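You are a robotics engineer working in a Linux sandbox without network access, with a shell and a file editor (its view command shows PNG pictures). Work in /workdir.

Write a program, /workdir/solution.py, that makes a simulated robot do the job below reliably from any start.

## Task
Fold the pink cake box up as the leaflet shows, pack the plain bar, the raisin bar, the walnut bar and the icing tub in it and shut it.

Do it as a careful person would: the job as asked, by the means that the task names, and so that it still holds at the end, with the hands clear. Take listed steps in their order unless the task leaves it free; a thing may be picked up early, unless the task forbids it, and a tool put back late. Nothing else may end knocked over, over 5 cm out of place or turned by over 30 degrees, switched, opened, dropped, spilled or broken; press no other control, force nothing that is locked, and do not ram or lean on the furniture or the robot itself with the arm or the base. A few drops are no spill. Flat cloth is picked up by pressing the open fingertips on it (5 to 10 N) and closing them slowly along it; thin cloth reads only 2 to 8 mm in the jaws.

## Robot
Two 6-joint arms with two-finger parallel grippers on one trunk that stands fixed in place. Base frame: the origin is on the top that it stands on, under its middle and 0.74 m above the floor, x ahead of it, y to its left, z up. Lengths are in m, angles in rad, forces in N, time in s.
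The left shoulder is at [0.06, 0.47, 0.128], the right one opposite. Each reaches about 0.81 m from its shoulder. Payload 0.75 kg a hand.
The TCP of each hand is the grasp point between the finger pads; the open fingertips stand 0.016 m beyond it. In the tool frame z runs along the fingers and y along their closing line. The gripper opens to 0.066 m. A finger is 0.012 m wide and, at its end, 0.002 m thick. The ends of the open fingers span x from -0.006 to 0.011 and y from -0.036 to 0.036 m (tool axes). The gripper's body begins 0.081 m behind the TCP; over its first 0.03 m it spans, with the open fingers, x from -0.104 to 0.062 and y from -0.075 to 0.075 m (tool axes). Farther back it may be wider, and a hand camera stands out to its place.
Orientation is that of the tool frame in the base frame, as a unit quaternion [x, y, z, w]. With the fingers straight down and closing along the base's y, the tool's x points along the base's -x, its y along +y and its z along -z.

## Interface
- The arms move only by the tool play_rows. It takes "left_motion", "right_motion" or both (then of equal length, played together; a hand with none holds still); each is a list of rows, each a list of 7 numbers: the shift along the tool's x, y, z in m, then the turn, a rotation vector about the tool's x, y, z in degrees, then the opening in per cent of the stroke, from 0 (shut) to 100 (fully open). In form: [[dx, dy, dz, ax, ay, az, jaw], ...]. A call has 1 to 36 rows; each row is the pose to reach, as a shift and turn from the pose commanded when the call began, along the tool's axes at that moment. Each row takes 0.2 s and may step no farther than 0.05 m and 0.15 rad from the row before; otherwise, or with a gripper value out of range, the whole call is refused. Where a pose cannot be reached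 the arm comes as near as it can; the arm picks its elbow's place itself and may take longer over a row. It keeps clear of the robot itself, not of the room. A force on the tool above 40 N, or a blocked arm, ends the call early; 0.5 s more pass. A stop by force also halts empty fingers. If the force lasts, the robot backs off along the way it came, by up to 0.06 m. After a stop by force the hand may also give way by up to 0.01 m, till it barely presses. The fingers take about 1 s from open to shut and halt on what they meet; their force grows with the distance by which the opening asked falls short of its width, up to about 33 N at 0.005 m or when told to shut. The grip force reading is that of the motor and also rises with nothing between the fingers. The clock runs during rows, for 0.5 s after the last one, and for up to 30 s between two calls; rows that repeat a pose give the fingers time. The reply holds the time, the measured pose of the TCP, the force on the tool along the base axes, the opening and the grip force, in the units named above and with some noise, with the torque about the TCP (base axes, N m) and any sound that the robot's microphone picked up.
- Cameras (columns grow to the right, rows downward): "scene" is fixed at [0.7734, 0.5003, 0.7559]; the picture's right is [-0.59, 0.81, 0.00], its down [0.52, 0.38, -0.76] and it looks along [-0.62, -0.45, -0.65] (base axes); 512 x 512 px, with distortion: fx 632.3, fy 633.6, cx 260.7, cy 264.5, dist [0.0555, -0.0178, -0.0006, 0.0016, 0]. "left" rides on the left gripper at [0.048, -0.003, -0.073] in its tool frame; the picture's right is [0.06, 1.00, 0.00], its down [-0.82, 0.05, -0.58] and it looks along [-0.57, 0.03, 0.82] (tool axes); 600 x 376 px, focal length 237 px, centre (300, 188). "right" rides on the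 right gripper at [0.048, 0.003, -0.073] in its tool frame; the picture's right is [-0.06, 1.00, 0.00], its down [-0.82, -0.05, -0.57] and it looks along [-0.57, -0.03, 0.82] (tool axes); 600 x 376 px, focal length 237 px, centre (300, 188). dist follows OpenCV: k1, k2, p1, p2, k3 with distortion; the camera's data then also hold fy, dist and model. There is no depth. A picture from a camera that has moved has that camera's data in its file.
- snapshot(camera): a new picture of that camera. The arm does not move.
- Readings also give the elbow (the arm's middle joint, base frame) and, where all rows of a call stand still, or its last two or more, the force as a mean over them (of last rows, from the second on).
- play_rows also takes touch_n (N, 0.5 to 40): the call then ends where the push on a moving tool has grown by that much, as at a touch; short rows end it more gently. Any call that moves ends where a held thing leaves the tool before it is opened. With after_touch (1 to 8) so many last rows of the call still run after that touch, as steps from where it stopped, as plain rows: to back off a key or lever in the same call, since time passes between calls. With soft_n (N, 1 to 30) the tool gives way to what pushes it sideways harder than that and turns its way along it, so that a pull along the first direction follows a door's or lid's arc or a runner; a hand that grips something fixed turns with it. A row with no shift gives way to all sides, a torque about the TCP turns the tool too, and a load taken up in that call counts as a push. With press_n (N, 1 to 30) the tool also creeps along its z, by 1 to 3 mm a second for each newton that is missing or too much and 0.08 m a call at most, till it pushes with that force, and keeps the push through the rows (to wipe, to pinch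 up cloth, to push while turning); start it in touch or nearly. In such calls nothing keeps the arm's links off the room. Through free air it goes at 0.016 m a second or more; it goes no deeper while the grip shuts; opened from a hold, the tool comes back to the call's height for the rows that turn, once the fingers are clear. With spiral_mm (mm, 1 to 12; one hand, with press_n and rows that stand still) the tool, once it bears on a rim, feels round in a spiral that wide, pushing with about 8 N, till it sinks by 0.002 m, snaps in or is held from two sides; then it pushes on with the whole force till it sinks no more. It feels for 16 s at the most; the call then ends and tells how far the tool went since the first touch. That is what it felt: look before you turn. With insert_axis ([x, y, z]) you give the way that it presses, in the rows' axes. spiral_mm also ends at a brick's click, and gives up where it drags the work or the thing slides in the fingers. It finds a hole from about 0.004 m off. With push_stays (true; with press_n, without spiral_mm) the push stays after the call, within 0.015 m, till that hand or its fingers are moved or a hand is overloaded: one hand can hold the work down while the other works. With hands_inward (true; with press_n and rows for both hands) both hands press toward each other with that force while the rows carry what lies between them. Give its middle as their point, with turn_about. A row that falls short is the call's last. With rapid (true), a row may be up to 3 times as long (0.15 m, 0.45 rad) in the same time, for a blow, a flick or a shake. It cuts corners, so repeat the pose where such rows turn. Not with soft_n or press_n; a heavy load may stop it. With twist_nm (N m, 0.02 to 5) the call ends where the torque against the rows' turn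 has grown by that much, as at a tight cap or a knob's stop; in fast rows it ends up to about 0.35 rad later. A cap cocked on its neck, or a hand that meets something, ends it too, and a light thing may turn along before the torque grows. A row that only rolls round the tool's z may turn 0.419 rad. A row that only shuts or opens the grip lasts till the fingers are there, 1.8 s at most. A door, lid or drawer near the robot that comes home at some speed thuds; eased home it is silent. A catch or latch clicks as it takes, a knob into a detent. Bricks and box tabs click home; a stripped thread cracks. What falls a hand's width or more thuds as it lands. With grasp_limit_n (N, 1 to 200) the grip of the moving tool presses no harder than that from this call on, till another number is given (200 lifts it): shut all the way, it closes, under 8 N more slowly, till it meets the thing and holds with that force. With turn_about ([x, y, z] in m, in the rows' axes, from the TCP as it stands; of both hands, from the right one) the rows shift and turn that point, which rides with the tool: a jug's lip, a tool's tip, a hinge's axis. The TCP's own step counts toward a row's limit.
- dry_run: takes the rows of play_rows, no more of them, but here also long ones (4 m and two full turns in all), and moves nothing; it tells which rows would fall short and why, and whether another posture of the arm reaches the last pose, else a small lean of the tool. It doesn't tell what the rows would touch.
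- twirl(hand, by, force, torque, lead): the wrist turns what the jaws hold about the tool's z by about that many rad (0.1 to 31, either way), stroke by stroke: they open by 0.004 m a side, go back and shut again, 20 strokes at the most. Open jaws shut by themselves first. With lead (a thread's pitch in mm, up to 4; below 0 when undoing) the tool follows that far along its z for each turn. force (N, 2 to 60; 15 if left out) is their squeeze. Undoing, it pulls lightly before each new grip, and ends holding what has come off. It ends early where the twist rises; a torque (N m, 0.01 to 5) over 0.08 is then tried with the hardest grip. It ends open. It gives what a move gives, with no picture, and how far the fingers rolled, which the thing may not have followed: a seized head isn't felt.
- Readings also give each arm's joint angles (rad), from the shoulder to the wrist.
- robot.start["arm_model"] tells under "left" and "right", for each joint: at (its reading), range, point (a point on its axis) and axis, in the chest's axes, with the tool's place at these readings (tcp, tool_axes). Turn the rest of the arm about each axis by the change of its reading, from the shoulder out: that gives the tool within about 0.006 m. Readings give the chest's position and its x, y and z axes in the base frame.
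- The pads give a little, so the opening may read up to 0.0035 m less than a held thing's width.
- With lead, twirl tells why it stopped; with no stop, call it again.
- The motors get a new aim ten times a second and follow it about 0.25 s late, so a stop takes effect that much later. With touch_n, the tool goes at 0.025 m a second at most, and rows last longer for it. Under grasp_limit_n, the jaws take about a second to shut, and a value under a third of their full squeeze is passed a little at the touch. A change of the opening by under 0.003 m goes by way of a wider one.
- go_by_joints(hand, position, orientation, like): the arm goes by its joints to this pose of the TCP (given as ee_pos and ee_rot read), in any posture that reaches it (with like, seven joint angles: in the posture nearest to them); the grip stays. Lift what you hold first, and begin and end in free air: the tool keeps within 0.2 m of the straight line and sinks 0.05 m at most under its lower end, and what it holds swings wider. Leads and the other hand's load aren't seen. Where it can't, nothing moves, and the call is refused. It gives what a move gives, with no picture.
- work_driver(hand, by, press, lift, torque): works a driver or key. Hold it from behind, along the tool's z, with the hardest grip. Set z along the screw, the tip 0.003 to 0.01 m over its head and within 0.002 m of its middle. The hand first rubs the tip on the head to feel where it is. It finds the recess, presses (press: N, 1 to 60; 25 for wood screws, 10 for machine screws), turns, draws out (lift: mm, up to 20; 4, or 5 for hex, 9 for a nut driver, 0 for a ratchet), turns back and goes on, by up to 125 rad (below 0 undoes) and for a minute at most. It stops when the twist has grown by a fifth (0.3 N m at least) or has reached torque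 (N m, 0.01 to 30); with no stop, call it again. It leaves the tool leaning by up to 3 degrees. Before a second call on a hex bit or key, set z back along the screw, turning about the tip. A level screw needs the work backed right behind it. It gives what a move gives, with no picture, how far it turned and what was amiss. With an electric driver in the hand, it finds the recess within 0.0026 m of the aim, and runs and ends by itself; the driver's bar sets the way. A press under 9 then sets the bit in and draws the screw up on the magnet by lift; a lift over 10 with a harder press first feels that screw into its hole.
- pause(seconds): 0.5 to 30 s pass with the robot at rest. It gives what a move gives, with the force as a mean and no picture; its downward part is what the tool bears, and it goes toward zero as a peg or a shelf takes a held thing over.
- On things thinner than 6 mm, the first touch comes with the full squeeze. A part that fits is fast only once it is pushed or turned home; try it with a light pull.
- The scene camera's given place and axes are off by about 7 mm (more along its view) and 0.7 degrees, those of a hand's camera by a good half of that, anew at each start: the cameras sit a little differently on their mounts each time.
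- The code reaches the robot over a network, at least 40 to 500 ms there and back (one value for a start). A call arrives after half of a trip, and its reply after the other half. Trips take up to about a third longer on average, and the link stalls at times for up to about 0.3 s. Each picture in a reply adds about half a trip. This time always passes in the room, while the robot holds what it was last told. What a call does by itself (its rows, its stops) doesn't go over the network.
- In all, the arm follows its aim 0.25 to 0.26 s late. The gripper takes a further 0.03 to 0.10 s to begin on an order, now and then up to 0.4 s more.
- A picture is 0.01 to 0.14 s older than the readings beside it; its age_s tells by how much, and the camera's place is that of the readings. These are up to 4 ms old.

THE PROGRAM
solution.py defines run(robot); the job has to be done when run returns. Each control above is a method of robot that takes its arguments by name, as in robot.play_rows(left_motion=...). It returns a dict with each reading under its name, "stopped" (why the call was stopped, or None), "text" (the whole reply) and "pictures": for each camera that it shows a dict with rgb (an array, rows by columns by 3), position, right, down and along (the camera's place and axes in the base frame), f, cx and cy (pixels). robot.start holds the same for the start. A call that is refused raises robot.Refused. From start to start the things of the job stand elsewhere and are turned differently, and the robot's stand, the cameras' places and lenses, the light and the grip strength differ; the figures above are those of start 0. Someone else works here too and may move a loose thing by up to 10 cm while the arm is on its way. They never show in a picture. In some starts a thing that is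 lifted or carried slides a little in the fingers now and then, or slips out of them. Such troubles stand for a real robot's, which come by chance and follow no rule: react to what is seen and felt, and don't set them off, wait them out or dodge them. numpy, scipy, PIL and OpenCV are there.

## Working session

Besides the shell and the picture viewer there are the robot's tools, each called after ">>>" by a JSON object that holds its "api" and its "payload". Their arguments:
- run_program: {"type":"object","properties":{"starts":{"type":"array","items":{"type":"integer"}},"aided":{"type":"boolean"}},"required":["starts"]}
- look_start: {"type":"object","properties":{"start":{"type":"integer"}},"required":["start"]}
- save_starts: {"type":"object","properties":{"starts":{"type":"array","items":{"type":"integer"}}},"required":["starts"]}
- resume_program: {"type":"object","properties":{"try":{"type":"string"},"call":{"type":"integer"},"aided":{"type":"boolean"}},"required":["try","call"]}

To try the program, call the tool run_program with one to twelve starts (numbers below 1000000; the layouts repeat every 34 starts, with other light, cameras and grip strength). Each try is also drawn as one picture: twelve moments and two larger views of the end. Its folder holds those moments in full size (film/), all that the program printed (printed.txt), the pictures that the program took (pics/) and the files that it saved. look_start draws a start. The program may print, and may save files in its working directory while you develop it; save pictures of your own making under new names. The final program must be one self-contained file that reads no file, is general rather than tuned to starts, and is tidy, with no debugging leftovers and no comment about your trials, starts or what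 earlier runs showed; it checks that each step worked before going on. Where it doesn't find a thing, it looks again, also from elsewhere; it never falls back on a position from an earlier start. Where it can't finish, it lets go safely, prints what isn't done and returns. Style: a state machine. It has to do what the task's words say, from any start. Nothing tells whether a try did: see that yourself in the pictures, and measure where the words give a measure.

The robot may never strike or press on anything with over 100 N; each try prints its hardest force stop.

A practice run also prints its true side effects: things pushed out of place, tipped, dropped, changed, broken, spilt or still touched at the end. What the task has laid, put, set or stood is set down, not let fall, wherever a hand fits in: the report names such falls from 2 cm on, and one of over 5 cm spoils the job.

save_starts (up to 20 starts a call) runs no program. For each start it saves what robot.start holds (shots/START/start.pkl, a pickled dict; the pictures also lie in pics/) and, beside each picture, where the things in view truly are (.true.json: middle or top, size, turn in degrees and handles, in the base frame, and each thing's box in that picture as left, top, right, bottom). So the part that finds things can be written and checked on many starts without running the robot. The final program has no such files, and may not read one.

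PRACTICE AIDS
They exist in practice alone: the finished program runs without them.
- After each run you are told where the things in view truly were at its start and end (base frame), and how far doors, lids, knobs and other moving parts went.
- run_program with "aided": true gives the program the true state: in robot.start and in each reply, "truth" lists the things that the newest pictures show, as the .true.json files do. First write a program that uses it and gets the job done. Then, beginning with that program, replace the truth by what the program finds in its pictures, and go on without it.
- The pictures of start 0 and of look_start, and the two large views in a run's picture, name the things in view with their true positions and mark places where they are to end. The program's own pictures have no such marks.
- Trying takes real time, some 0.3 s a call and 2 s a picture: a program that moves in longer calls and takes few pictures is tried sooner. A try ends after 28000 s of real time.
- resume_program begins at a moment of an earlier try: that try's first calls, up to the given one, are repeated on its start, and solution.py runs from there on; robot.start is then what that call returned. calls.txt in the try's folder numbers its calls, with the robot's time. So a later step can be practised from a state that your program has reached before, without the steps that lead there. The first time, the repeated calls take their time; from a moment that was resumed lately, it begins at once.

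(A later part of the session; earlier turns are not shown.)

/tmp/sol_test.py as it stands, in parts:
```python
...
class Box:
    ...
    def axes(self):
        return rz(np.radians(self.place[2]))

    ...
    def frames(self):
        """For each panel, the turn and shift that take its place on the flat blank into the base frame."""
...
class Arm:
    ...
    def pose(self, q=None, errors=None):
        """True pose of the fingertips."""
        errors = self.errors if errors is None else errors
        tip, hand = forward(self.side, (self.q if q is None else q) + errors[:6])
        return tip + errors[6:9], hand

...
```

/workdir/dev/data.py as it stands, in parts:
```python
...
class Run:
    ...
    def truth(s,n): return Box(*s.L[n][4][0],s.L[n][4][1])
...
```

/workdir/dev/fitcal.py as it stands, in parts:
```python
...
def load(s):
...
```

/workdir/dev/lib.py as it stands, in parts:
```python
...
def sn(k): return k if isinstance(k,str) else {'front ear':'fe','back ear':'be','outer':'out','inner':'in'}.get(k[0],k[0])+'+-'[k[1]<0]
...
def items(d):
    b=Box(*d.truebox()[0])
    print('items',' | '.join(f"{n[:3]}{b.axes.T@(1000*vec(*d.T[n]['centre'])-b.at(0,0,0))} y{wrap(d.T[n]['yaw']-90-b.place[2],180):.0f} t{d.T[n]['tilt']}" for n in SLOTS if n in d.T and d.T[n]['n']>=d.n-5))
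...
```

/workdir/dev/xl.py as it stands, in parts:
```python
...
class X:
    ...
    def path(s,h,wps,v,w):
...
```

```bash
cd /workdir; export OMP_NUM_THREADS=1; cat > dev/t_hold.py <<'E'
import sys; sys.path.insert(0,'/workdir/dev')
from lib import *
L=pickle.load(open(f'/workdir/runs/{sys.argv[1]}/log.pkl','rb')); a,b=int(sys.argv[2]),int(sys.argv[3])
for n,name,r,cams,tb,err,*_ in L:
    if a<=n<=b:
        s=f"{n} {name[:5]} t{r['clock']:.1f}"
        for side in SIDES:
            arm=Arm(side,r); arm.errors=err[side]; B=Box(*tb[0])
            s+=f" | {arm.name[0]}{B.own(arm.pose()[0])} F{(B.axes.T@arm.force)} w{arm.width:.0f}"
        print(s,' '.join(f'{sn(k)}={v:.0f}' for k,v in tb[1].items() if sn(k) in sys.argv[4:]))
E
python dev/t_hold.py 048_start1053 150 165 front fe-; echo;  python dev/t_hold.py 048_start1053 178 195 front fe+; echo; python dev/t_hold.py 048_start1049 194 208 front fe+; echo; python dev/t_hold.py 048_start1047 68 77 back lid
```

```text
150 play_ t382.4 | r[ -59.8 -502.9  295.1] F[ 1.  -0.5 -0.5] w66 | l[-3.2 24.9  3.8] F[-0.5  5.6 26.4] w0 front=89 fe-=-13
151 play_ t388.8 | r[ 118.4 -167.1   68.2] F[ 0.6 -0.4  1.9] w0 | l[-3.7 23.7  4.8] F[-1.6  3.4 26.2] w0 front=89 fe-=-13
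152 play_ t390.6 | r[ 104.4 -133.9   20.9] F[ 1.1 -0.2  1.7] w0 | l[-4.9 23.6  4.6] F[-0.6  4.4 27. ] w0 front=89 fe-=-13
153 play_ t391.5 | r[ 101.3 -132.2   18.3] F[ 4.2  0.5 -1.5] w0 | l[-4.9 23.6  4.6] F[-0.8  4.3 26.5] w0 front=89 fe-=-13
154 play_ t392.5 | r[ 101.1 -130.3   24. ] F[ 0.4  0.2 -2.4] w0 | l[-4.5 24.3  4.7] F[-1.   3.7 25.6] w0 front=89 fe-=-13
155 play_ t393.5 | r[ 103.7 -133.1   23.4] F[-1.6  0.6 -0.8] w0 | l[-4.5 24.3  4.7] F[-0.9  3.4 26.2] w0 front=89 fe-=-13
156 play_ t397.5 | r[ 59.9 -77.4  22.8] F[-1.5 -1.1 -0.3] w47 | l[-4.5 24.3  5.4] F[-0.9  3.5 26.2] w0 front=86 fe-=118
157 play_ t398.3 | r[ 59.6 -73.6  21.7] F[-1.  -1.5  0.6] w36 | l[-4.5 24.3  5.4] F[-0.5  3.8 26.1] w0 front=84 fe-=127
158 play_ t399.5 | r[ 55.8 -70.1  19.9] F[ 3.9  1.  -2.6] w24 | l[-4.1 24.   5.5] F[-1.1  3.7 26.6] w0 front=91 fe-=138
159 play_ t400.8 | r[ 59.1 -64.   21.7] F[ 3.2  0.1 -3.6] w17 | l[-3.1 24.3  4.9] F[-0.8  3.  26.3] w0 front=94 fe-=153
160 play_ t402.0 | r[ 59.8 -62.1  23. ] F[-0.4 -1.6 -0.1] w17 | l[-3.1 24.3  4.9] F[-1.4  3.2 26.6] w0 front=90 fe-=154
161 play_ t402.8 | r[ 59.2 -61.5  23. ] F[-0.5  0.4  0.5] w17 | l[-2.9 24.2  5. ] F[-0.3  3.8 26.8] w0 front=90 fe-=155
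162 pause t405.4 | r[ 59.8 -62.1  23. ] F[-0.4 -0.3  0.3] w17 | l[-2.9 24.2  5. ] F[-0.8  2.8 26.4] w0 front=90 fe-=155
163 play_ t406.6 | r[ 58.8 -67.   22.7] F[-2.2 -0.9  1.2] w18 | l[-3.5 24.   5.5] F[ 0.2 -0.7  0.8] w0 front=91 fe-=149
164 play_ t409.6 | r[ 59.1 -66.5  23. ] F[ 1.5 -1.3  0.7] w20 | l[-2.8 24.2  5.6] F[-2.1  6.3 25. ] w0 front=87 fe-=145
165 play_ t411.9 | r[  60.9 -101.6   50.4] F[ 3.6  1.  -1.4] w35 | l[-2.7 24.1  5.4] F[-2.3  5.1 23.6] w0 front=81 fe-=88

178 play_ t442.4 | r[ -4.2 -25.7   5.1] F[-1.  -4.2 28.9] w0 | l[-83.6 716.  291.8] F[ 0.2 -0.6  1.5] w66 front=81 fe+=-13
179 play_ t449.0 | r[ -3.9 -25.3   5.1] F[-1.7 -3.1 27.5] w0 | l[124.1 166.9  70.1] F[-4.6  1.7  0.8] w0 front=81 fe+=-13
180 play_ t450.8 | r[ -3.9 -25.3   5.1] F[-0.4 -2.2 26.3] w0 | l[108.8 134.3  20.4] F[-4.   3.5  1. ] w0 front=81 fe+=-13
181 play_ t451.8 | r[ -3.9 -26.3   5.1] F[-1.5 -2.7 26.4] w0 | l[108.9 132.5  20.6] F[-1.5  1.2 -0.5] w0 front=81 fe+=-13
182 play_ t452.7 | r[ -3.5 -26.3   5.1] F[-0.6 -1.2 25.4] w0 | l[109.2 131.9  20. ] F[-1.7  0.6 -0.6] w0 front=81 fe+=-13
183 play_ t453.7 | r[ -3.4 -26.2   5.5] F[-0.9 -2.2 25.9] w0 | l[108.4 132.2  20.8] F[ 4.4 -2.5 -2.5] w0 front=81 fe+=-13
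184 play_ t457.7 | r[ -4.  -26.7   4.9] F[ 0.3  0.  25.5] w0 | l[57.6 77.6 26.1] F[-3.4  4.   1.1] w46 front=85 fe+=117
185 play_ t458.9 | r[ -3.6 -26.4   5.1] F[-0.6 -1.8 27.2] w0 | l[56.8 74.  26. ] F[-2.3  2.9  0.7] w36 front=83 fe+=124
186 play_ t459.7 | r[ -3.6 -26.4   5.1] F[-1.2 -2.5 28.3] w0 | l[56.5 68.7 24.8] F[-2.3  2.8  1.7] w24 front=86 fe+=138
187 play_ t461.0 | r[ -3.6 -26.4   5.1] F[-1.2 -2.4 27.4] w0 | l[56.8 66.5 21.2] F[-3.8  3.7  1.4] w20 front=90 fe+=147
188 play_ t462.2 | r[ -3.6 -26.3   5.1] F[-0.9 -1.2 28. ] w0 | l[57.9 65.2 21.2] F[-3.3  3.7  1.1] w17 front=88 fe+=152
189 play_ t463.0 | r[ -3.6 -26.3   5.1] F[-0.6 -1.3 26.7] w0 | l[58.3 64.8 22. ] F[-2.6  2.5  1.3] w17 front=88 fe+=152
190 pause t465.5 | r[ -3.6 -26.3   5.1] F[-1.5 -1.5 26.5] w0 | l[58.5 64.6 22.3] F[-1.6  2.3  0.4] w17 front=88 fe+=152
191 play_ t466.8 | r[ -3.2 -25.9   5.1] F[-1.3 -1.2 27.6] w0 | l[56.2 70.7 20.1] F[ 4.7 -3.5 -0.6] w21 front=91 fe+=141
192 play_ t467.6 | r[ -3.2 -25.7   5.3] F[-1.6 -1.5 27.1] w0 | l[55.  73.1 21.6] F[ 6.9 -5.5 -3.6] w21 front=92 fe+=138
193 play_ t468.6 | r[ -0.4 -24.3   5.6] F[ 0.8 -0.4  0.7] w0 | l[56.8 74.1 22.4] F[-0.7  1.9 -0.2] w20 front=88 fe+=136
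194 play_ t471.6 | r[ -0.7 -24.5   5.2] F[ 0.  -4.2 25.5] w0 | l[58.2 74.2 23.1] F[-1.8  2.   0. ] w20 front=88 fe+=137
195 play_ t473.9 | r[ -0.5 -25.3   5.3] F[ 1.  -2.4 25.1] w0 | l[ 61.3 111.5  43.9] F[ 3.8 -3.4 -3.2] w35 front=84 fe+=87

194 play_ t475.8 | r[ -7.7 -25.1   5.4] F[-0.4 -3.9 29.4] w0 | l[-81.5 710.3 288.9] F[1.5 0.5 0. ] w66 fe+=-13 front=88
195 play_ t482.6 | r[ -7.4 -24.5   5.9] F[-0.9 -2.1 27.1] w0 | l[116.9 166.   69.8] F[-3.1  2.3  1. ] w0 fe+=-13 front=88
196 play_ t484.4 | r[ -7.  -24.4   5.9] F[-0.2 -2.  26.4] w0 | l[106.4 133.7  22.8] F[-3.4  1.2  1.5] w0 fe+=-13 front=88
197 play_ t485.4 | r[ -7.6 -24.9   5.3] F[ 0.3 -2.3 26.1] w0 | l[104.4 133.4  22. ] F[-0.   0.9  0.4] w0 fe+=-13 front=88
198 play_ t489.4 | r[ -7.6 -24.9   5.3] F[ 0.4 -1.  25.7] w0 | l[56.5 80.2 21.3] F[-3.4  3.8  1. ] w46 fe+=116 front=86
199 play_ t490.7 | r[ -7.1 -24.8   5.3] F[-1.  -1.8 26.9] w0 | l[55.8 75.5 21.1] F[-2.2  3.5  2.5] w35 fe+=125 front=84
200 play_ t491.5 | r[ -7.1 -24.8   5.3] F[ 0.  -0.6 27.2] w0 | l[56.1 72.2 21.2] F[-2.9  4.8  1.4] w22 fe+=140 front=87
201 play_ t492.5 | r[ -7.1 -24.8   5.3] F[-0.4 -2.  25.8] w0 | l[55.7 67.2 21.9] F[-2.6  3.   1.2] w24 fe+=143 front=88
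202 play_ t493.4 | r[ -7.1 -24.8   5.3] F[ 0.5 -1.1 26. ] w0 | l[57.7 64.8 22.3] F[-0.8  2.1  0.7] w20 fe+=152 front=88
203 play_ t494.2 | r[ -7.1 -24.8   5.3] F[-0.6 -1.1 25.3] w0 | l[58.  64.2 23.2] F[ 0.2 -0.9  0.3] w15 fe+=157 front=90
204 pause t496.8 | r[ -7.2 -24.6   5.5] F[-0.4 -2.1 26. ] w0 | l[56.8 65.  21.9] F[-0.7  0.8  1. ] w17 fe+=153 front=90
205 play_ t498.1 | r[ -7.3 -24.9   5.5] F[-2.  -1.4 28. ] w0 | l[56.4 71.8 21.5] F[ 5.7 -4.3 -2.4] w19 fe+=144 front=92
206 play_ t499.4 | r[ -7.6 -24.7   5.5] F[-1.5 -3.7 25.1] w0 | l[53.2 74.3 20.2] F[ 3.9  0.5 -0.3] w24 fe+=134 front=91
207 play_ t501.1 | r[ -7.1 -23.    6.3] F[-0.2  0.7  0.5] w0 | l[55.3 76.2 21.8] F[ 0.3  0.2 -0.2] w20 fe+=138 front=89
208 play_ t504.1 | r[ -7.1 -23.2   5.7] F[-0.9 -4.7 26.6] w0 | l[55.6 76.2 21.9] F[1.1 0.7 0.4] w20 fe+=137 front=89

68 play_ t181.1 | r[-105.2  -78.3   32.6] F[ 2.  -1.2 -2.9] w66 | l[ 23.9  17.6 111.4] F[ 1.2 -5.4 -0.8] w0 back=-1 lid=-0
69 play_ t183.4 | r[-104.6  -77.4   33.2] F[ 2.1 -0.7 -1.6] w66 | l[27.8  1.2 11.9] F[-0.1  5.9  2.5] w0 back=1 lid=-0
70 play_ t184.5 | r[-104.6  -78.    32.9] F[ 2.3 -0.8 -3. ] w66 | l[27.6  1.2  9.6] F[-0.1  4.   1.9] w0 back=1 lid=-0
71 play_ t185.6 | r[-104.6  -78.    32.9] F[ 2.2 -0.4 -2.5] w66 | l[28.6  0.1  8.3] F[ 1.  -2.8  4.4] w0 back=3 lid=-0
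72 play_ t186.7 | r[-103.8  -80.    32.9] F[ 1.   0.2 -2.5] w66 | l[27.2 -0.1  6.9] F[ 1.3 -3.7  3.6] w0 back=7 lid=-0
73 play_ t189.8 | r[-102.4  -80.5   33.1] F[ 1.6 -1.8 -3.4] w66 | l[28.4 -0.2  5.4] F[ 1.2  1.5 27. ] w0 back=15 lid=-0Traceback (most recent call last):
  File "/workdir/dev/t_hold.py", line 6, in <module>
    s=f"{n} {name[:5]} t{r['clock']:.1f}"
                         ~^^^^^^^^^
KeyError: 'clock'
```

```bash
cd /workdir; cat > solution.py <<'E'
import numpy as np
def run(robot):
    t=[0]
    def go(rows):
        r=robot.play_rows(right_motion=[[0,0,z,0,0,0,100*j/66] for z,j in rows]); dt=r['clock']-t[0]; t[0]=r['clock']
        return f"{r['right_width']*1000-rows[-1][1]:+.1f}/{dt:.1f}"
    go([(0,40)]*2)
    def series(tag,f,n=14):
        print(tag,' '.join(go(f(k)) for k in range(n))); go([(0,50)]*2); go([(0,40)]*2)
    s=lambda k:0.003*(-1)**k
    series('same',lambda k:[(s(k),40)],6)
    series('tiny 0.3',lambda k:[(s(k),40-.3*(k+1))])
    series('small -1.5',lambda k:[(s(k),40-1.5*(k+1))])
    series('small +1.5',lambda k:[(s(k),40+1.5*(k+1))])
    series('big 3.5',lambda k:[(s(k),40-3.5*((k+1)%2))])
    series('rows 4x1.5',lambda k:[(s(k)*(i+1)/4,40-1.5*(i+1) if k%2==0 else 34+1.5*(i+1)) for i in range(4)])
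    series('still -1.5',lambda k:[(0,40-1.5*(k+1))],6)
    series('still 3.5',lambda k:[(0,40-3.5*(k+1))],6)
    series('still same',lambda k:[(0,40)],4)
E
```

```text
(no output)
```

>>> {"api": "run_program", "payload": {"starts": [1045], "aided": true}}

```text
start 1045: the program ran to its end; ended at 139 s after 111 calls; force stops 0; side effects: none; picture: runs/049_start1045/film.png
truly, at the start (base frame, m): pink cake box middle [0.198, -0.034, 0.001], turned 57.0 degrees; plain bar middle [0.207, 0.276, 0.02], turned 85.0 degrees; pink cake box inside top [0.195, -0.032, 0.002], turned 57.0 degrees; raisin bar middle [0.138, 0.298, 0.02], turned 77.0 degrees; walnut bar middle [0.065, 0.296, 0.02], turned 86.0 degrees; icing tub middle [-0.003, 0.311, 0.021], turned 82.0 degrees; pink cake box left front ear middle [0.205, -0.183, 0.001], turned to -0.0 degrees (shut 90.0, open 0.0); small cutting board middle [0.104, 0.296, 0.005], turned 82.0 degrees; pink cake box right inner wall middle [0.3, 0.121, 0.001], turned to 0.0 degrees (shut 90.0, open 0.0)
truly, at the end (base frame, m): pink cake box middle [0.198, -0.034, 0.001], turned 57.0 degrees; plain bar middle [0.207, 0.276, 0.02], turned 85.0 degrees; pink cake box inside top [0.195, -0.032, 0.002], turned 57.0 degrees; raisin bar middle [0.138, 0.298, 0.02], turned 77.0 degrees; walnut bar middle [0.065, 0.296, 0.02], turned 86.0 degrees; icing tub middle [-0.003, 0.311, 0.021], turned 82.0 degrees; pink cake box left front ear middle [0.205, -0.183, 0.001], turned to -0.0 degrees (shut 90.0, open 0.0); small cutting board middle [0.104, 0.296, 0.005], turned 82.0 degrees; pink cake box right inner wall middle [0.3, 0.121, 0.001], turned to 0.0 degrees (shut 90.0, open 0.0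)
truly, parts that move: pink cake box left front ear turns from 90 (shut) to 0 (open) degrees: -0 at the start, -0 to -0 on the way, -0 at the end; pink cake box right inner wall turns from 90 (shut) to 0 (open) degrees: 0 at the start, 0 to 0 on the way, 0 at the end
same +0.1/0.8 +0.1/0.8 +0.1/0.8 +0.1/0.8 +0.1/0.8 +0.1/0.7
tiny 0.3 +0.3/0.8 +0.6/0.8 -0.1/1.3 +0.2/0.7 +0.5/0.8 +0.8/0.8 +0.2/1.3 +0.5/0.8 +0.8/0.8 +1.1/0.7 +0.4/1.3 +0.7/0.8 +1.0/0.8 +0.3/1.3
small -1.5 +0.8/1.4 -0.1/1.3 +0.2/1.3 -0.1/1.2 +0.3/1.3 -0.1/1.3 +0.0/1.3 -0.2/1.3 +0.1/1.3 -0.4/1.3 -0.2/1.3 -0.1/1.3 +0.6/1.3 +0.0/1.3
small +1.5 -0.1/1.3 +0.4/1.2 -0.1/1.4 +0.4/1.2 -0.3/1.3 +0.2/1.3 +5.7/1.3 +0.1/1.3 +0.4/1.3 -0.3/1.4 +0.1/1.3 -0.6/1.3 +0.0/1.3 -0.3/1.2
big 3.5 +0.4/0.8 -0.2/0.8 +0.1/1.3 -0.1/0.8 +0.0/1.3 -0.5/1.2 +0.2/1.3 -0.5/1.3 +0.0/1.4 -0.3/1.3 +0.0/1.3 -0.2/1.2 +0.0/1.3 -0.3/1.3
rows 4x1.5 +0.2/2.1 -0.2/1.9 +0.0/1.6 +0.3/1.9 -0.4/2.1 -0.5/1.9 +0.4/2.1 +0.0/1.4 +0.1/2.0 -0.3/1.9 -0.4/2.2 +5.0/1.9 -0.3/1.4 +0.0/1.8
still -1.5 +0.7/1.2 -0.3/1.3 -0.2/1.3 +0.1/1.3 -0.4/1.0 +0.0/1.3
still 3.5 -0.8/1.2 +0.1/1.3 -0.3/1.3 +0.1/1.3 -0.3/1.3 +0.2/1.3
still same -0.1/0.8 -0.1/0.8 -0.1/0.7 -0.1/0.8
```

```bash
cd /workdir; awk '/MARK.*surveyed/,/== fold the front wall/' runs/048_start1047/out.txt | cut -c1-190;  awk '/MARK.*surveyed/,/== fold the back wall/' runs/048_start1035/out.txt | cut -c1-190; awk '/MARK.*surveyed/,/== fold the back wall/' runs/048_start1028/out.txt | grep -E "==|Trying" | cut -c1-190; grep -B12 "== pack the walnut bar 1" runs/048_start1026/out.txt | cut -c1-190
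```

```text
MARK 37 surveyed
== line the box up for the back wall 1 t=146 [54]  box[ 302. -101.   25.] 
   seen [0.5 0.3 0.5] 
[61]   seesaw box[ 303. -101.   24.] tilt16 z15 
[61]     l tip[ 99.5 -72.5 -14.1] F[-0.9  3.1  1.8] w0
[66]   under box[305. -97.  22.] tilt17 z16 
[66]     r tip[-112.8  -62.9   32.5] F[ 3.2 -0.5 -2.3] w66
   glance [0.5 0.3 0.5]
[74]   held box[297. -94.  20.] be-=15 wing-=9 back=15
[74]     r tip[-105.4  -79.9   33.1] F[ 1.5 -1.9 -3.4] w66
[74]     l tip[26.  -0.8  5.4] F[ 1.2  1.5 27. ] w0
  STOP[75] stopped in row 15 (left hand): the force on the tool passed its limit at 40 N (the readings are from after the
Trying to fold the back wall: stopped in row 15 (left hand): the force on the tool passed its limit at 40 N (the readings are from after the stop); the commanded pose is now the measured one
== fold the back wall 1 t=223 [86]  box[326. -70.  29.] tilt24 z25 back=24
   seen [3.7 3.2 0.3] out-=10/0 out+=8/0 fe-=20/-0 back=-0/24 fe+=32/1 front=42/1
== line the box up for the back wall 2 t=276 [106]  box[ 299. -105.   25.] back=25
   seen [1.2 1.9 0.1] be-=-5/1
== line the box up for the back wall 3 t=327 [125]  box[304. -93.  39.] 
   seen [-0.   0.4  0.4] 
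[135]   gripped box[304. -97.  38.] tilt3 z4 wing-=6 back=69 lid=5 front=3
[135]     r tip[-85.5 -74.7  71.8] F[  4.3  -2.4 -10.4] w1
[135]     l tip[22.5  3.3  6.5] F[ 1.2  3.7 28.1] w0
[137]   overbent box[308. -96.  40.] be-=-6 wing-=3 back=141 lid=-55
[137]     r tip[-15.2 -78.8  47. ] F[-2.8 -2.6  3.2] w1
[137]     l tip[26.   2.5  4.6] F[ 2.9  1.8 29.1] w0
== fold the back wall 2 t=416 [147]  box[307. -95.  40.] wing-=7 back=75 lid=-26
   seen [0.  0.9 0.1] 
[160]   gripped box[305. -97.  38.] wing-=6 back=82 lid=-8
[160]     r tip[-82.3 -69.1  83.5] F[-1.1 -1.7  0. ] w1
Trying to fold the back wall: 34.0 is not a number from 0.5 to 30
== fold the back wall 3 t=488 [176]  box[308. -97.  39.] be-=-30 wing-=9 back=84 lid=-37 be+=-32
   seen [-0.5  1.4  0.8] 
== line the box up for the front wall 1 t=541 [194]  box[322. -92.   5.] be-=-29 wing-=9 back=83 lid=-41 be+=-32
   seen [-0.8  0.5  0.3] 
== line the box up for the front wall 2 t=591 [214]  box[326. -97.   0.] be-=-29 wing-=9 be+=-32
   seen [-0.5  0.   0.1] 
[232]   overbent box[324. -99.  -1.] fe-=-20 back=83 front=146 be+=-30 fe+=-20
[232]     r tip[ 24.3 -14.8  26.9] F[ 4.8 -0.7  3. ] w0
[232]     l tip[-21.1  54.6   5.3] F[-0.5  2.  24.3] w0
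== fold the front wall 1 t=664 [240]  box[ 325. -100.   -1.] be-=-29 wing-=9 fe-=-8 back=83 lid=-41 front=87 be+=-30 fe+=-8
MARK 37 surveyed
  STOP[48] stopped in row 3 (right hand): the force on the tool passed its limit at 41 N (the readings are from after the
Trying to line the box up for the back wall: stopped in row 3 (right hand): the force on the tool passed its limit at 41 N (the readings are from after the stop); the commanded pose is now t
== line the box up for the back wall 1 t=156 [57]  box[ 154. -132.    2.] 
   seen [0.2 0.  0.4] 
== line the box up for the back wall 2 t=218 [79]  box[252. -99.  25.] 
   seen [-0.5  0.4  0.3] 
[87]   seesaw box[255. -99.  24.] tilt15 z14 
[87]     l tip[ 99.9 -73.9 -12.6] F[0.3 0.1 2.3] w0
[92]   under box[256. -96.  22.] tilt17 z16 
[92]     r tip[-113.3  -62.5   33. ] F[ 0.1 -0.3 -0.2] w66
   glance [-0.2  0.9 -0.1]
[100]   held box[253. -99.  22.] be-=12 back=18 wing-=15 lid=2
[100]     l tip[21.9  6.5  5.4] F[ 0.6  1.8 26.9] w0
[102]   gripped box[253. -99.  22.] back=74 wing-=7
[102]     r tip[-84.1 -70.   82.8] F[ 1.1 -0.7 -0.5] w1
[102]     l tip[20.8  6.8  5.6] F[ 0.7 -1.  26.3] w0
[108]   overbent box[257. -98.  24.] be-=-52 back=158 be+=-60 wing-=7 lid=-84
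[108]     r tip[ -8.9 -72.2  48.5] F[-3.2 -2.7 20.5] w2
[108]     l tip[24.   7.2  5.8] F[ 1.7  0.  27.1] w0
== fold the back wall 1 t=331 [118]  box[257. -97.  24.] be-=-28 back=84 be+=-33 wing-=11 lid=-43
== line the box up for the back wall 1 t=149 [58]  box[ 236. -109.   22.] 
== line the box up for the back wall 2 t=200 [80]  box[ 256. -101.   25.] 
== fold the back wall 1 t=303 [119]  box[258. -94.  24.] be-=-30 back=84 be+=-34 wing-=11 lid=-43
[406]     l tip[-71.8 307.7  12.8] F[-0.   0.1  4.4] w39
[412]   low box[234.  -1.   0.] fe+=90 front=88 out+=90 top+=89 in+=90 be+=90 back=86 in-=91 lid=-33 wing+=92
[412]     l tip[-20.4  39.4  15.2] F[-0.7  2.1 -2.3] w39
[414]   open box[234.  -1.   0.] fe+=90 front=88 out+=90 top+=89 in+=90 be+=90 back=86 in-=91 lid=-33 wing+=92
[414]     l tip[-19.4  41.   10.2] F[-0.5  1.   0.2] w47
== pack the raisin bar 1 t=969 [422]  box[232.   0.   1.] fe+=90 front=88 out+=90 top+=89 in+=90 fe-=90 be+=90 back=86 out-=90 top-=88 in-=91 be-=90 lid=-33 wing-=91 wing+=92
   seen [0.9 0.3 0.3] 
items pla[-38.7 -42.3  12. ] y2 t0 | rai[-37.3  37.7  12. ] y5 t0 | wal[-138.9  294.5   20. ] y4 t0 | ici[-207.8  298.7   21. ] y0 t0
   in box Thing(place=array([-37.5,  36.5,   2. ]), heading=np.float64(-86.78285710954327), score=0.7680667042732239)
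   [424] seek [ 96.5 294.   10. ] h-86 s0.82 ('err', array([6. , 1.6, 0. ]))
   [426] spot [ 94.5 294.   10. ] h-86 s0.83 ('err', array([4. , 1.6, 0. ]))
Trying to pack the walnut bar: the walnut bar has gone from its place
== pack the walnut bar 1 t=997 [436]  box[232.   0.   1.] fe+=90 out+=90 top+=89 in+=90 be+=90 back=86 out-=90 top-=88 in-=91 be-=90 lid=-33 wing-=91 wing+=92
```

```bash
cd /workdir; cat dev/t_obs.py dev/data.py; sed -n 70,100p dev/dry.py
```

```text
from data import *
from multiprocessing import Pool
cv2.setNumThreads(1)
def expect(task,b,edge):
    s=LEFT if 'left' in task else RIGHT
    if 'line the box' in task: return Box(*((LIFTING_PLACE if 'back' in task else WORKING_PLACE)+(edge,0,0)),b.angles)
    if 'slide' in task: return Box(*PACKING_PLACE,b.angles)
    if 'back wall' in task: return b.bent({'back':84,'lid':-40,('back ear',1):-28,('back ear',-1):-24})
    if 'front wall' in task: return b.bent({'front':90,('front ear',1):-20,('front ear',-1):-20})
    if 'ears' in task: return b.bent({('front ear',s):87,('back ear',s):87})
    if 'roll' in task: return b.bent(rolled_angles(s))
    if 'wing' in task: return b.bent({('wing',s):91,'lid':-31})
    if 'crease' in task: return b.bent({'lid':17,'tuck':46})
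    if 'shut' in task: return b.bent({'lid':92,'tuck':88})
    return b
def one(name):
    R=Run(name); R.calibrate(); b=R.truth(R.first); out=[]; seen=Counter()
    for task,n in R.steps:
        seen[task]+=1
        if seen[task]>3: continue
        T=R.truth(n); t0=time.process_time(); V=R.watch(n); e=read_box(V,b,expect(task,b,R.L[n][7][3])); dt=time.process_time()-t0
        out.append((name,task,n,e.place-T.place,{k:(e.angles[k],T.angles[k]) for k in R.fresh(n)},dt,e.place,e.angles)); b=e
    return out
def report(res,lim=6,pl=3.5):
    E={}
    for name,task,n,dp,A,dt,_,_ in res:
        bad={sn(k):f'{a:.0f}/{t:.0f}' for k,(a,t) in A.items() if abs(a-t)>(lim if sn(k)[:2] not in('to','in') else 22)}
        if bad or np.abs(dp*(1,1,2.5)).max()>pl: print(name[-7:],n,task[-18:],dp,bad)
        for k,(a,t) in A.items(): E.setdefault(sn(k).rstrip('+-')+('^' if t>60 else ''),[]).append(a-t)
    P=np.array([r[3] for r in res]); print('place mean',P.mean(0),'sd',P.std(0),'time',np.mean([r[5] for r in res]))
    print(' '.join(f'{k}:{np.median(v):.1f}±{1.48*np.median(np.abs(v-np.median(v))):.1f}' for k,v in sorted(E.items())))
if __name__=='__main__':
    names=[os.path.basename(p) for a in sys.argv[1:] for p in sorted(glob.glob('/workdir/runs/'+a))]
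    res=sum(Pool(2).map(one,names,1),[]); pickle.dump(res,open('/tmp/obs.pkl','wb')); report(res)
"""offline views from logged runs"""
from lib import *
import re
class Run:
    def __init__(s,name):
        s.name=name; s.dir=f'/workdir/runs/{name}'; s.L={e[0]:e for e in pickle.load(open(s.dir+'/log.pkl','rb'))}; s.scene=None
        s.steps=[(m[1],int(m[3])) for m in (re.match(r'== (.*) (\d) t=\d+ \[(\d+)\]',l) for l in open(s.dir+'/out.txt')) if m]
        s.snaps=[n for n,e in s.L.items() if e[1]=='snapshot']
        s.first=next(n for n in s.snaps if n>20 and 'scene' in s.L[n][3])
    def view(s,n):
        e=s.L[n]; (c,p),=e[3].items(); v=View(dict(p,rgb=cv2.imread(f'{s.dir}/{n:03d}_{c}.png')[...,::-1])); v.name=c; v.n=n
        if c=='scene':
            if s.scene: v.place,v.axes=s.scene
            v.mind_pole(); return v
        side=LEFT if c=='left' else RIGHT; r=next(s.L[k][2] for k in range(n,0,-1) if c+'_joint angles' in s.L[k][2])
        arm=Arm(side,r); arm.errors=e[5][side]; v.ride(arm); v.mind_pole(); return v
    def truth(s,n): return Box(*s.L[n][4][0],s.L[n][4][1])
    def fresh(s,n): return {TN[k] for k,t in s.L[n][6].items() if k in TN and t['n']>=n-5}
    def watch(s,n): return [s.view(k) for k in [k for k in s.snaps if k<=n][-3:]]
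    def calibrate(s):
        v=s.view(s.first); fit_box([v],s.truth(s.first),(14,10,7,5,4,3,3),camera_sd=(7,0.012)); s.scene=v.place,v.axes
    def glance(s): pass
    def seek(s,n): return s.thing
    def spot(s,n,t): return t,0
    def note(s,tag,A=None,*more):
        if isinstance(A,dict): s.box=s.box.bent(A)
        s.rig.report(tag+' '+' '.join(a.name[0]+str(np.degrees(a.q[3:]).round().astype(int).tolist()) for a in s.arms.values() if s.qs and a.pose()[0][2]<200))
        if tag in s.show: s.ims.append(s.rig.draw(None))
def dry(edge=352,angles=None,place=WORKING_PLACE,show=()):
    j=DryJob.__new__(DryJob); j.rig=DryRig(j,edge); j.arms=j.rig.arms; j.packed={}; j.rig.holder=None; j.box=Box(*(place+(edge,0,0)),angles); j.edge=edge; j.show=show; j.ims=[]
    return j
def save(j): cv2.imwrite('/workdir/v/a.png',np.vstack(j.ims))
```

```bash
cd /workdir; export OMP_NUM_THREADS=1; cat > /tmp/j.py <<'E'
import sys; sys.path.insert(0,'/workdir/dev')
from lib import *
def geo(lid,tuck,push=0,off_lid=0,off_tuck=0,radius=35,back=86.5):
    B=Box(0,0,0,{'back':back,'lid':lid,'tuck':tuck}); F=B.frames()
    P=lambda n,p:F[n][0]@vec(*p)+F[n][1]
    a=P('lid',(-220,32,-2-off_lid)); b=P('tuck',(-238-radius,32,-2-off_tuck)); t=P('tuck',(-289,0,0))
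    print(lid,tuck,'jaw %.1f'%np.linalg.norm(a-b),'lidpt',a[[0,2]],'tuckpt',b[[0,2]],'tip',t[[0,2]])
for s in [(16,47,0,10,10),(16,47,0,0,4),(50,47,0,0,4),(50,55,1.5,1),(50,72,2.7,3),(51,88,3.6,3),(52,101,4.3,2),(58,107,4.7,1),(62,107,4.7),(66,107,4.7),(70,106,4.7,0,0,33),(74,104,4,0,0,27),(77,101,2,0,0,20),(80,97,0,0,14,14),(85,93,0,0,20,16),(89,90,0,0,20,16),(92,88,0,0,20,16),(92,88,0,0,9,18),(92,88,0,0,1,18)]: geo(*s)
print('old')
for s in [(50,72,2.7,3,0,39),(58,110,4.7,1,0,39),(66,111,4.7,0,0,39),(70,109,4.7,0,0,35),(74,106,4,0,0,28),(92,88,0,0,12,18),(92,88,0,0,0,18)]: geo(*s)
E
python /tmp/j.py
cat > /tmp/k.py <<'E'
import sys; sys.path.insert(0,'/workdir/dev')
from data import *
for d in sorted(glob.glob('/workdir/runs/048_*')+glob.glob('/workdir/runs/046_*')):
    R=Run(os.path.basename(d))
    for task,n in R.steps:
        if 'shut' in task:
            st=pickle.load(open(f'{d}/state{n}.pkl','rb')); A=st['box'][1]; T=R.truth(n).angles
            print(R.name,n,' '.join(f'{k} {A[k]:.1f}/{T[k]:.1f}' for k in('back','lid','front','tuck')),'sum %.1f/%.1f'%(A['back']+A['lid'],T['back']+T['lid']))
E
python /tmp/k.py
```

```text
16 47 jaw 58.6 lidpt [-54.1 160.1] tuckpt [-14.4 203.2] tip [  5.4 200.9]
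16 47 jaw 51.9 lidpt [-44.4 157.9] tuckpt [-11.4 198. ] tip [  5.4 200.9]
50 47 jaw 51.9 lidpt [  8.1 129.6] tuckpt [ 57.9 144.3] tip [ 73.5 137.4]
50 55 jaw 50.1 lidpt [  7.4 130.3] tuckpt [ 57.3 135.5] tip [ 72.5 130.3]
50 72 jaw 48.6 lidpt [  6.1 131.7] tuckpt [ 54.3 125.6] tip [ 67.4 116.2]
51 88 jaw 45.2 lidpt [  7.3 130.5] tuckpt [ 50.  115.4] tip [ 59.7 102.6]
52 101 jaw 41.0 lidpt [  9.3 128.5] tuckpt [ 44.9 108.3] tip [51.3 93.5]
58 107 jaw 38.3 lidpt [ 16.8 119.6] tuckpt [46.2 95. ] tip [49.4 79.2]
62 107 jaw 37.3 lidpt [ 21.4 112.9] tuckpt [48.5 87.2] tip [50.6 71.2]
66 107 jaw 37.3 lidpt [ 25.1 106.8] tuckpt [50.3 79.3] tip [51.3 63.2]
70 106 jaw 35.9 lidpt [ 28.3 100.4] tuckpt [51.9 73.3] tip [52.2 55.2]
74 104 jaw 31.7 lidpt [31.  93.8] tuckpt [53.2 71.3] tip [53.5 47.2]
77 101 jaw 27.3 lidpt [32.8 88.8] tuckpt [54.5 72.3] tip [55.5 41.2]
80 97 jaw 36.8 lidpt [34.2 83.6] tuckpt [69.7 73.8] tip [58.  35.2]
85 93 jaw 43.6 lidpt [36.1 74.9] tuckpt [77.6 61.8] tip [59.1 24.9]
89 90 jaw 43.9 lidpt [37.  67.9] tuckpt [78.3 53.1] tip [59.2 16.5]
92 88 jaw 44.1 lidpt [37.4 62.6] tuckpt [78.4 46.4] tip [58.6 10.1]
92 88 jaw 35.5 lidpt [37.4 62.6] tuckpt [67.6 43.7] tip [58.6 10.1]
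92 88 jaw 29.4 lidpt [37.4 62.6] tuckpt [59.6 43.3] tip [58.6 10.1]
old
50 72 jaw 52.4 lidpt [  6.1 131.7] tuckpt [ 57.8 123.6] tip [ 67.4 116.2]
58 110 jaw 40.9 lidpt [ 16.8 119.6] tuckpt [45.6 90.5] tip [46.8 78.4]
66 111 jaw 39.6 lidpt [ 25.1 106.8] tuckpt [48.4 74.8] tip [47.7 62.6]
70 109 jaw 36.7 lidpt [ 28.3 100.4] tuckpt [50.3 71. ] tip [49.6 54.9]
74 106 jaw 31.9 lidpt [31.  93.8] tuckpt [52.3 70.1] tip [51.8 47. ]
92 88 jaw 38.0 lidpt [37.4 62.6] tuckpt [70.6 43.9] tip [58.6 10.1]
92 88 jaw 28.7 lidpt [37.4 62.6] tuckpt [58.6 43.2] tip [58.6 10.1]
046_start0 572 back 87.8/86.8 lid 90.9/93.3 front 91.6/87.5 tuck 80.6/85.6 sum 178.7/180.1
046_start10 540 back 88.9/87.6 lid 94.6/93.8 front 90.0/86.5 tuck 90.9/85.4 sum 183.5/181.4
046_start19 658 back 87.8/86.7 lid 96.2/94.2 front 91.8/87.7 tuck 91.4/84.8 sum 184.0/180.9
046_start2 569 back 87.1/86.7 lid 91.7/94.1 front 91.0/87.8 tuck 81.4/85.0 sum 178.8/180.8
046_start23 554 back 88.0/88.4 lid 90.4/91.9 front 91.9/87.3 tuck 88.1/87.3 sum 178.4/180.3
046_start24 663 back 89.1/87.5 lid 89.5/94.4 front 91.8/88.5 tuck 85.0/84.8 sum 178.5/181.9
046_start3 654 back 85.9/86.1 lid 92.3/93.2 front 88.5/85.5 tuck 90.6/85.3 sum 178.2/179.3
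046_start5 681 back 88.7/88.1 lid 92.2/92.4 front 89.3/87.0 tuck 84.5/86.7 sum 180.8/180.5
046_start7 581 back 87.1/87.4 lid 94.3/94.5 front 91.9/88.3 tuck 95.6/84.7 sum 181.4/181.9
048_start1026 548 back 88.0/87.0 lid 91.9/94.9 front 93.7/88.4 tuck 90.7/84.2 sum 179.9/181.9
048_start1028 554 back 86.5/86.7 lid 92.0/93.1 front 94.4/87.7 tuck 92.2/85.9 sum 178.4/179.8
048_start1034 522 back 88.1/87.1 lid 93.3/94.8 front 91.1/88.3 tuck 91.6/84.3 sum 181.4/181.9
048_start1035 561 back 88.6/87.0 lid 95.2/94.9 front 91.5/87.5 tuck 91.2/84.2 sum 183.8/181.9
048_start1038 577 back 88.8/87.0 lid 93.3/94.5 front 89.3/86.5 tuck 88.6/84.6 sum 182.1/181.5
048_start1041 545 back 86.3/86.3 lid 92.2/93.3 front 91.3/87.1 tuck 93.3/85.6 sum 178.6/179.6
048_start1045 589 back 92.9/91.3 lid 55.8/57.0 front 89.3/88.2 tuck -3.0/-6.2 sum 148.7/148.3
048_start1047 630 back 86.9/86.4 lid 84.3/83.6 front 94.2/91.3 tuck 90.6/94.3 sum 171.2/170.0
048_start1047 668 back 87.3/86.8 lid 93.2/93.0 front 94.9/91.3 tuck 84.0/86.4 sum 180.5/179.8
048_start1049 550 back 87.3/86.7 lid 91.1/94.6 front 89.7/86.1 tuck 83.3/84.4 sum 178.4/181.3
048_start1050 550 back 87.5/86.8 lid 94.3/94.4 front 89.6/86.7 tuck 90.2/84.6 sum 181.9/181.2
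048_start1052 550 back 89.0/87.6 lid 95.8/94.3 front 87.4/86.2 tuck 84.3/84.8 sum 184.8/181.9
048_start1053 616 back 85.2/84.8 lid 88.1/86.7 front 93.7/91.3 tuck 86.5/91.5 sum 173.3/171.5
```

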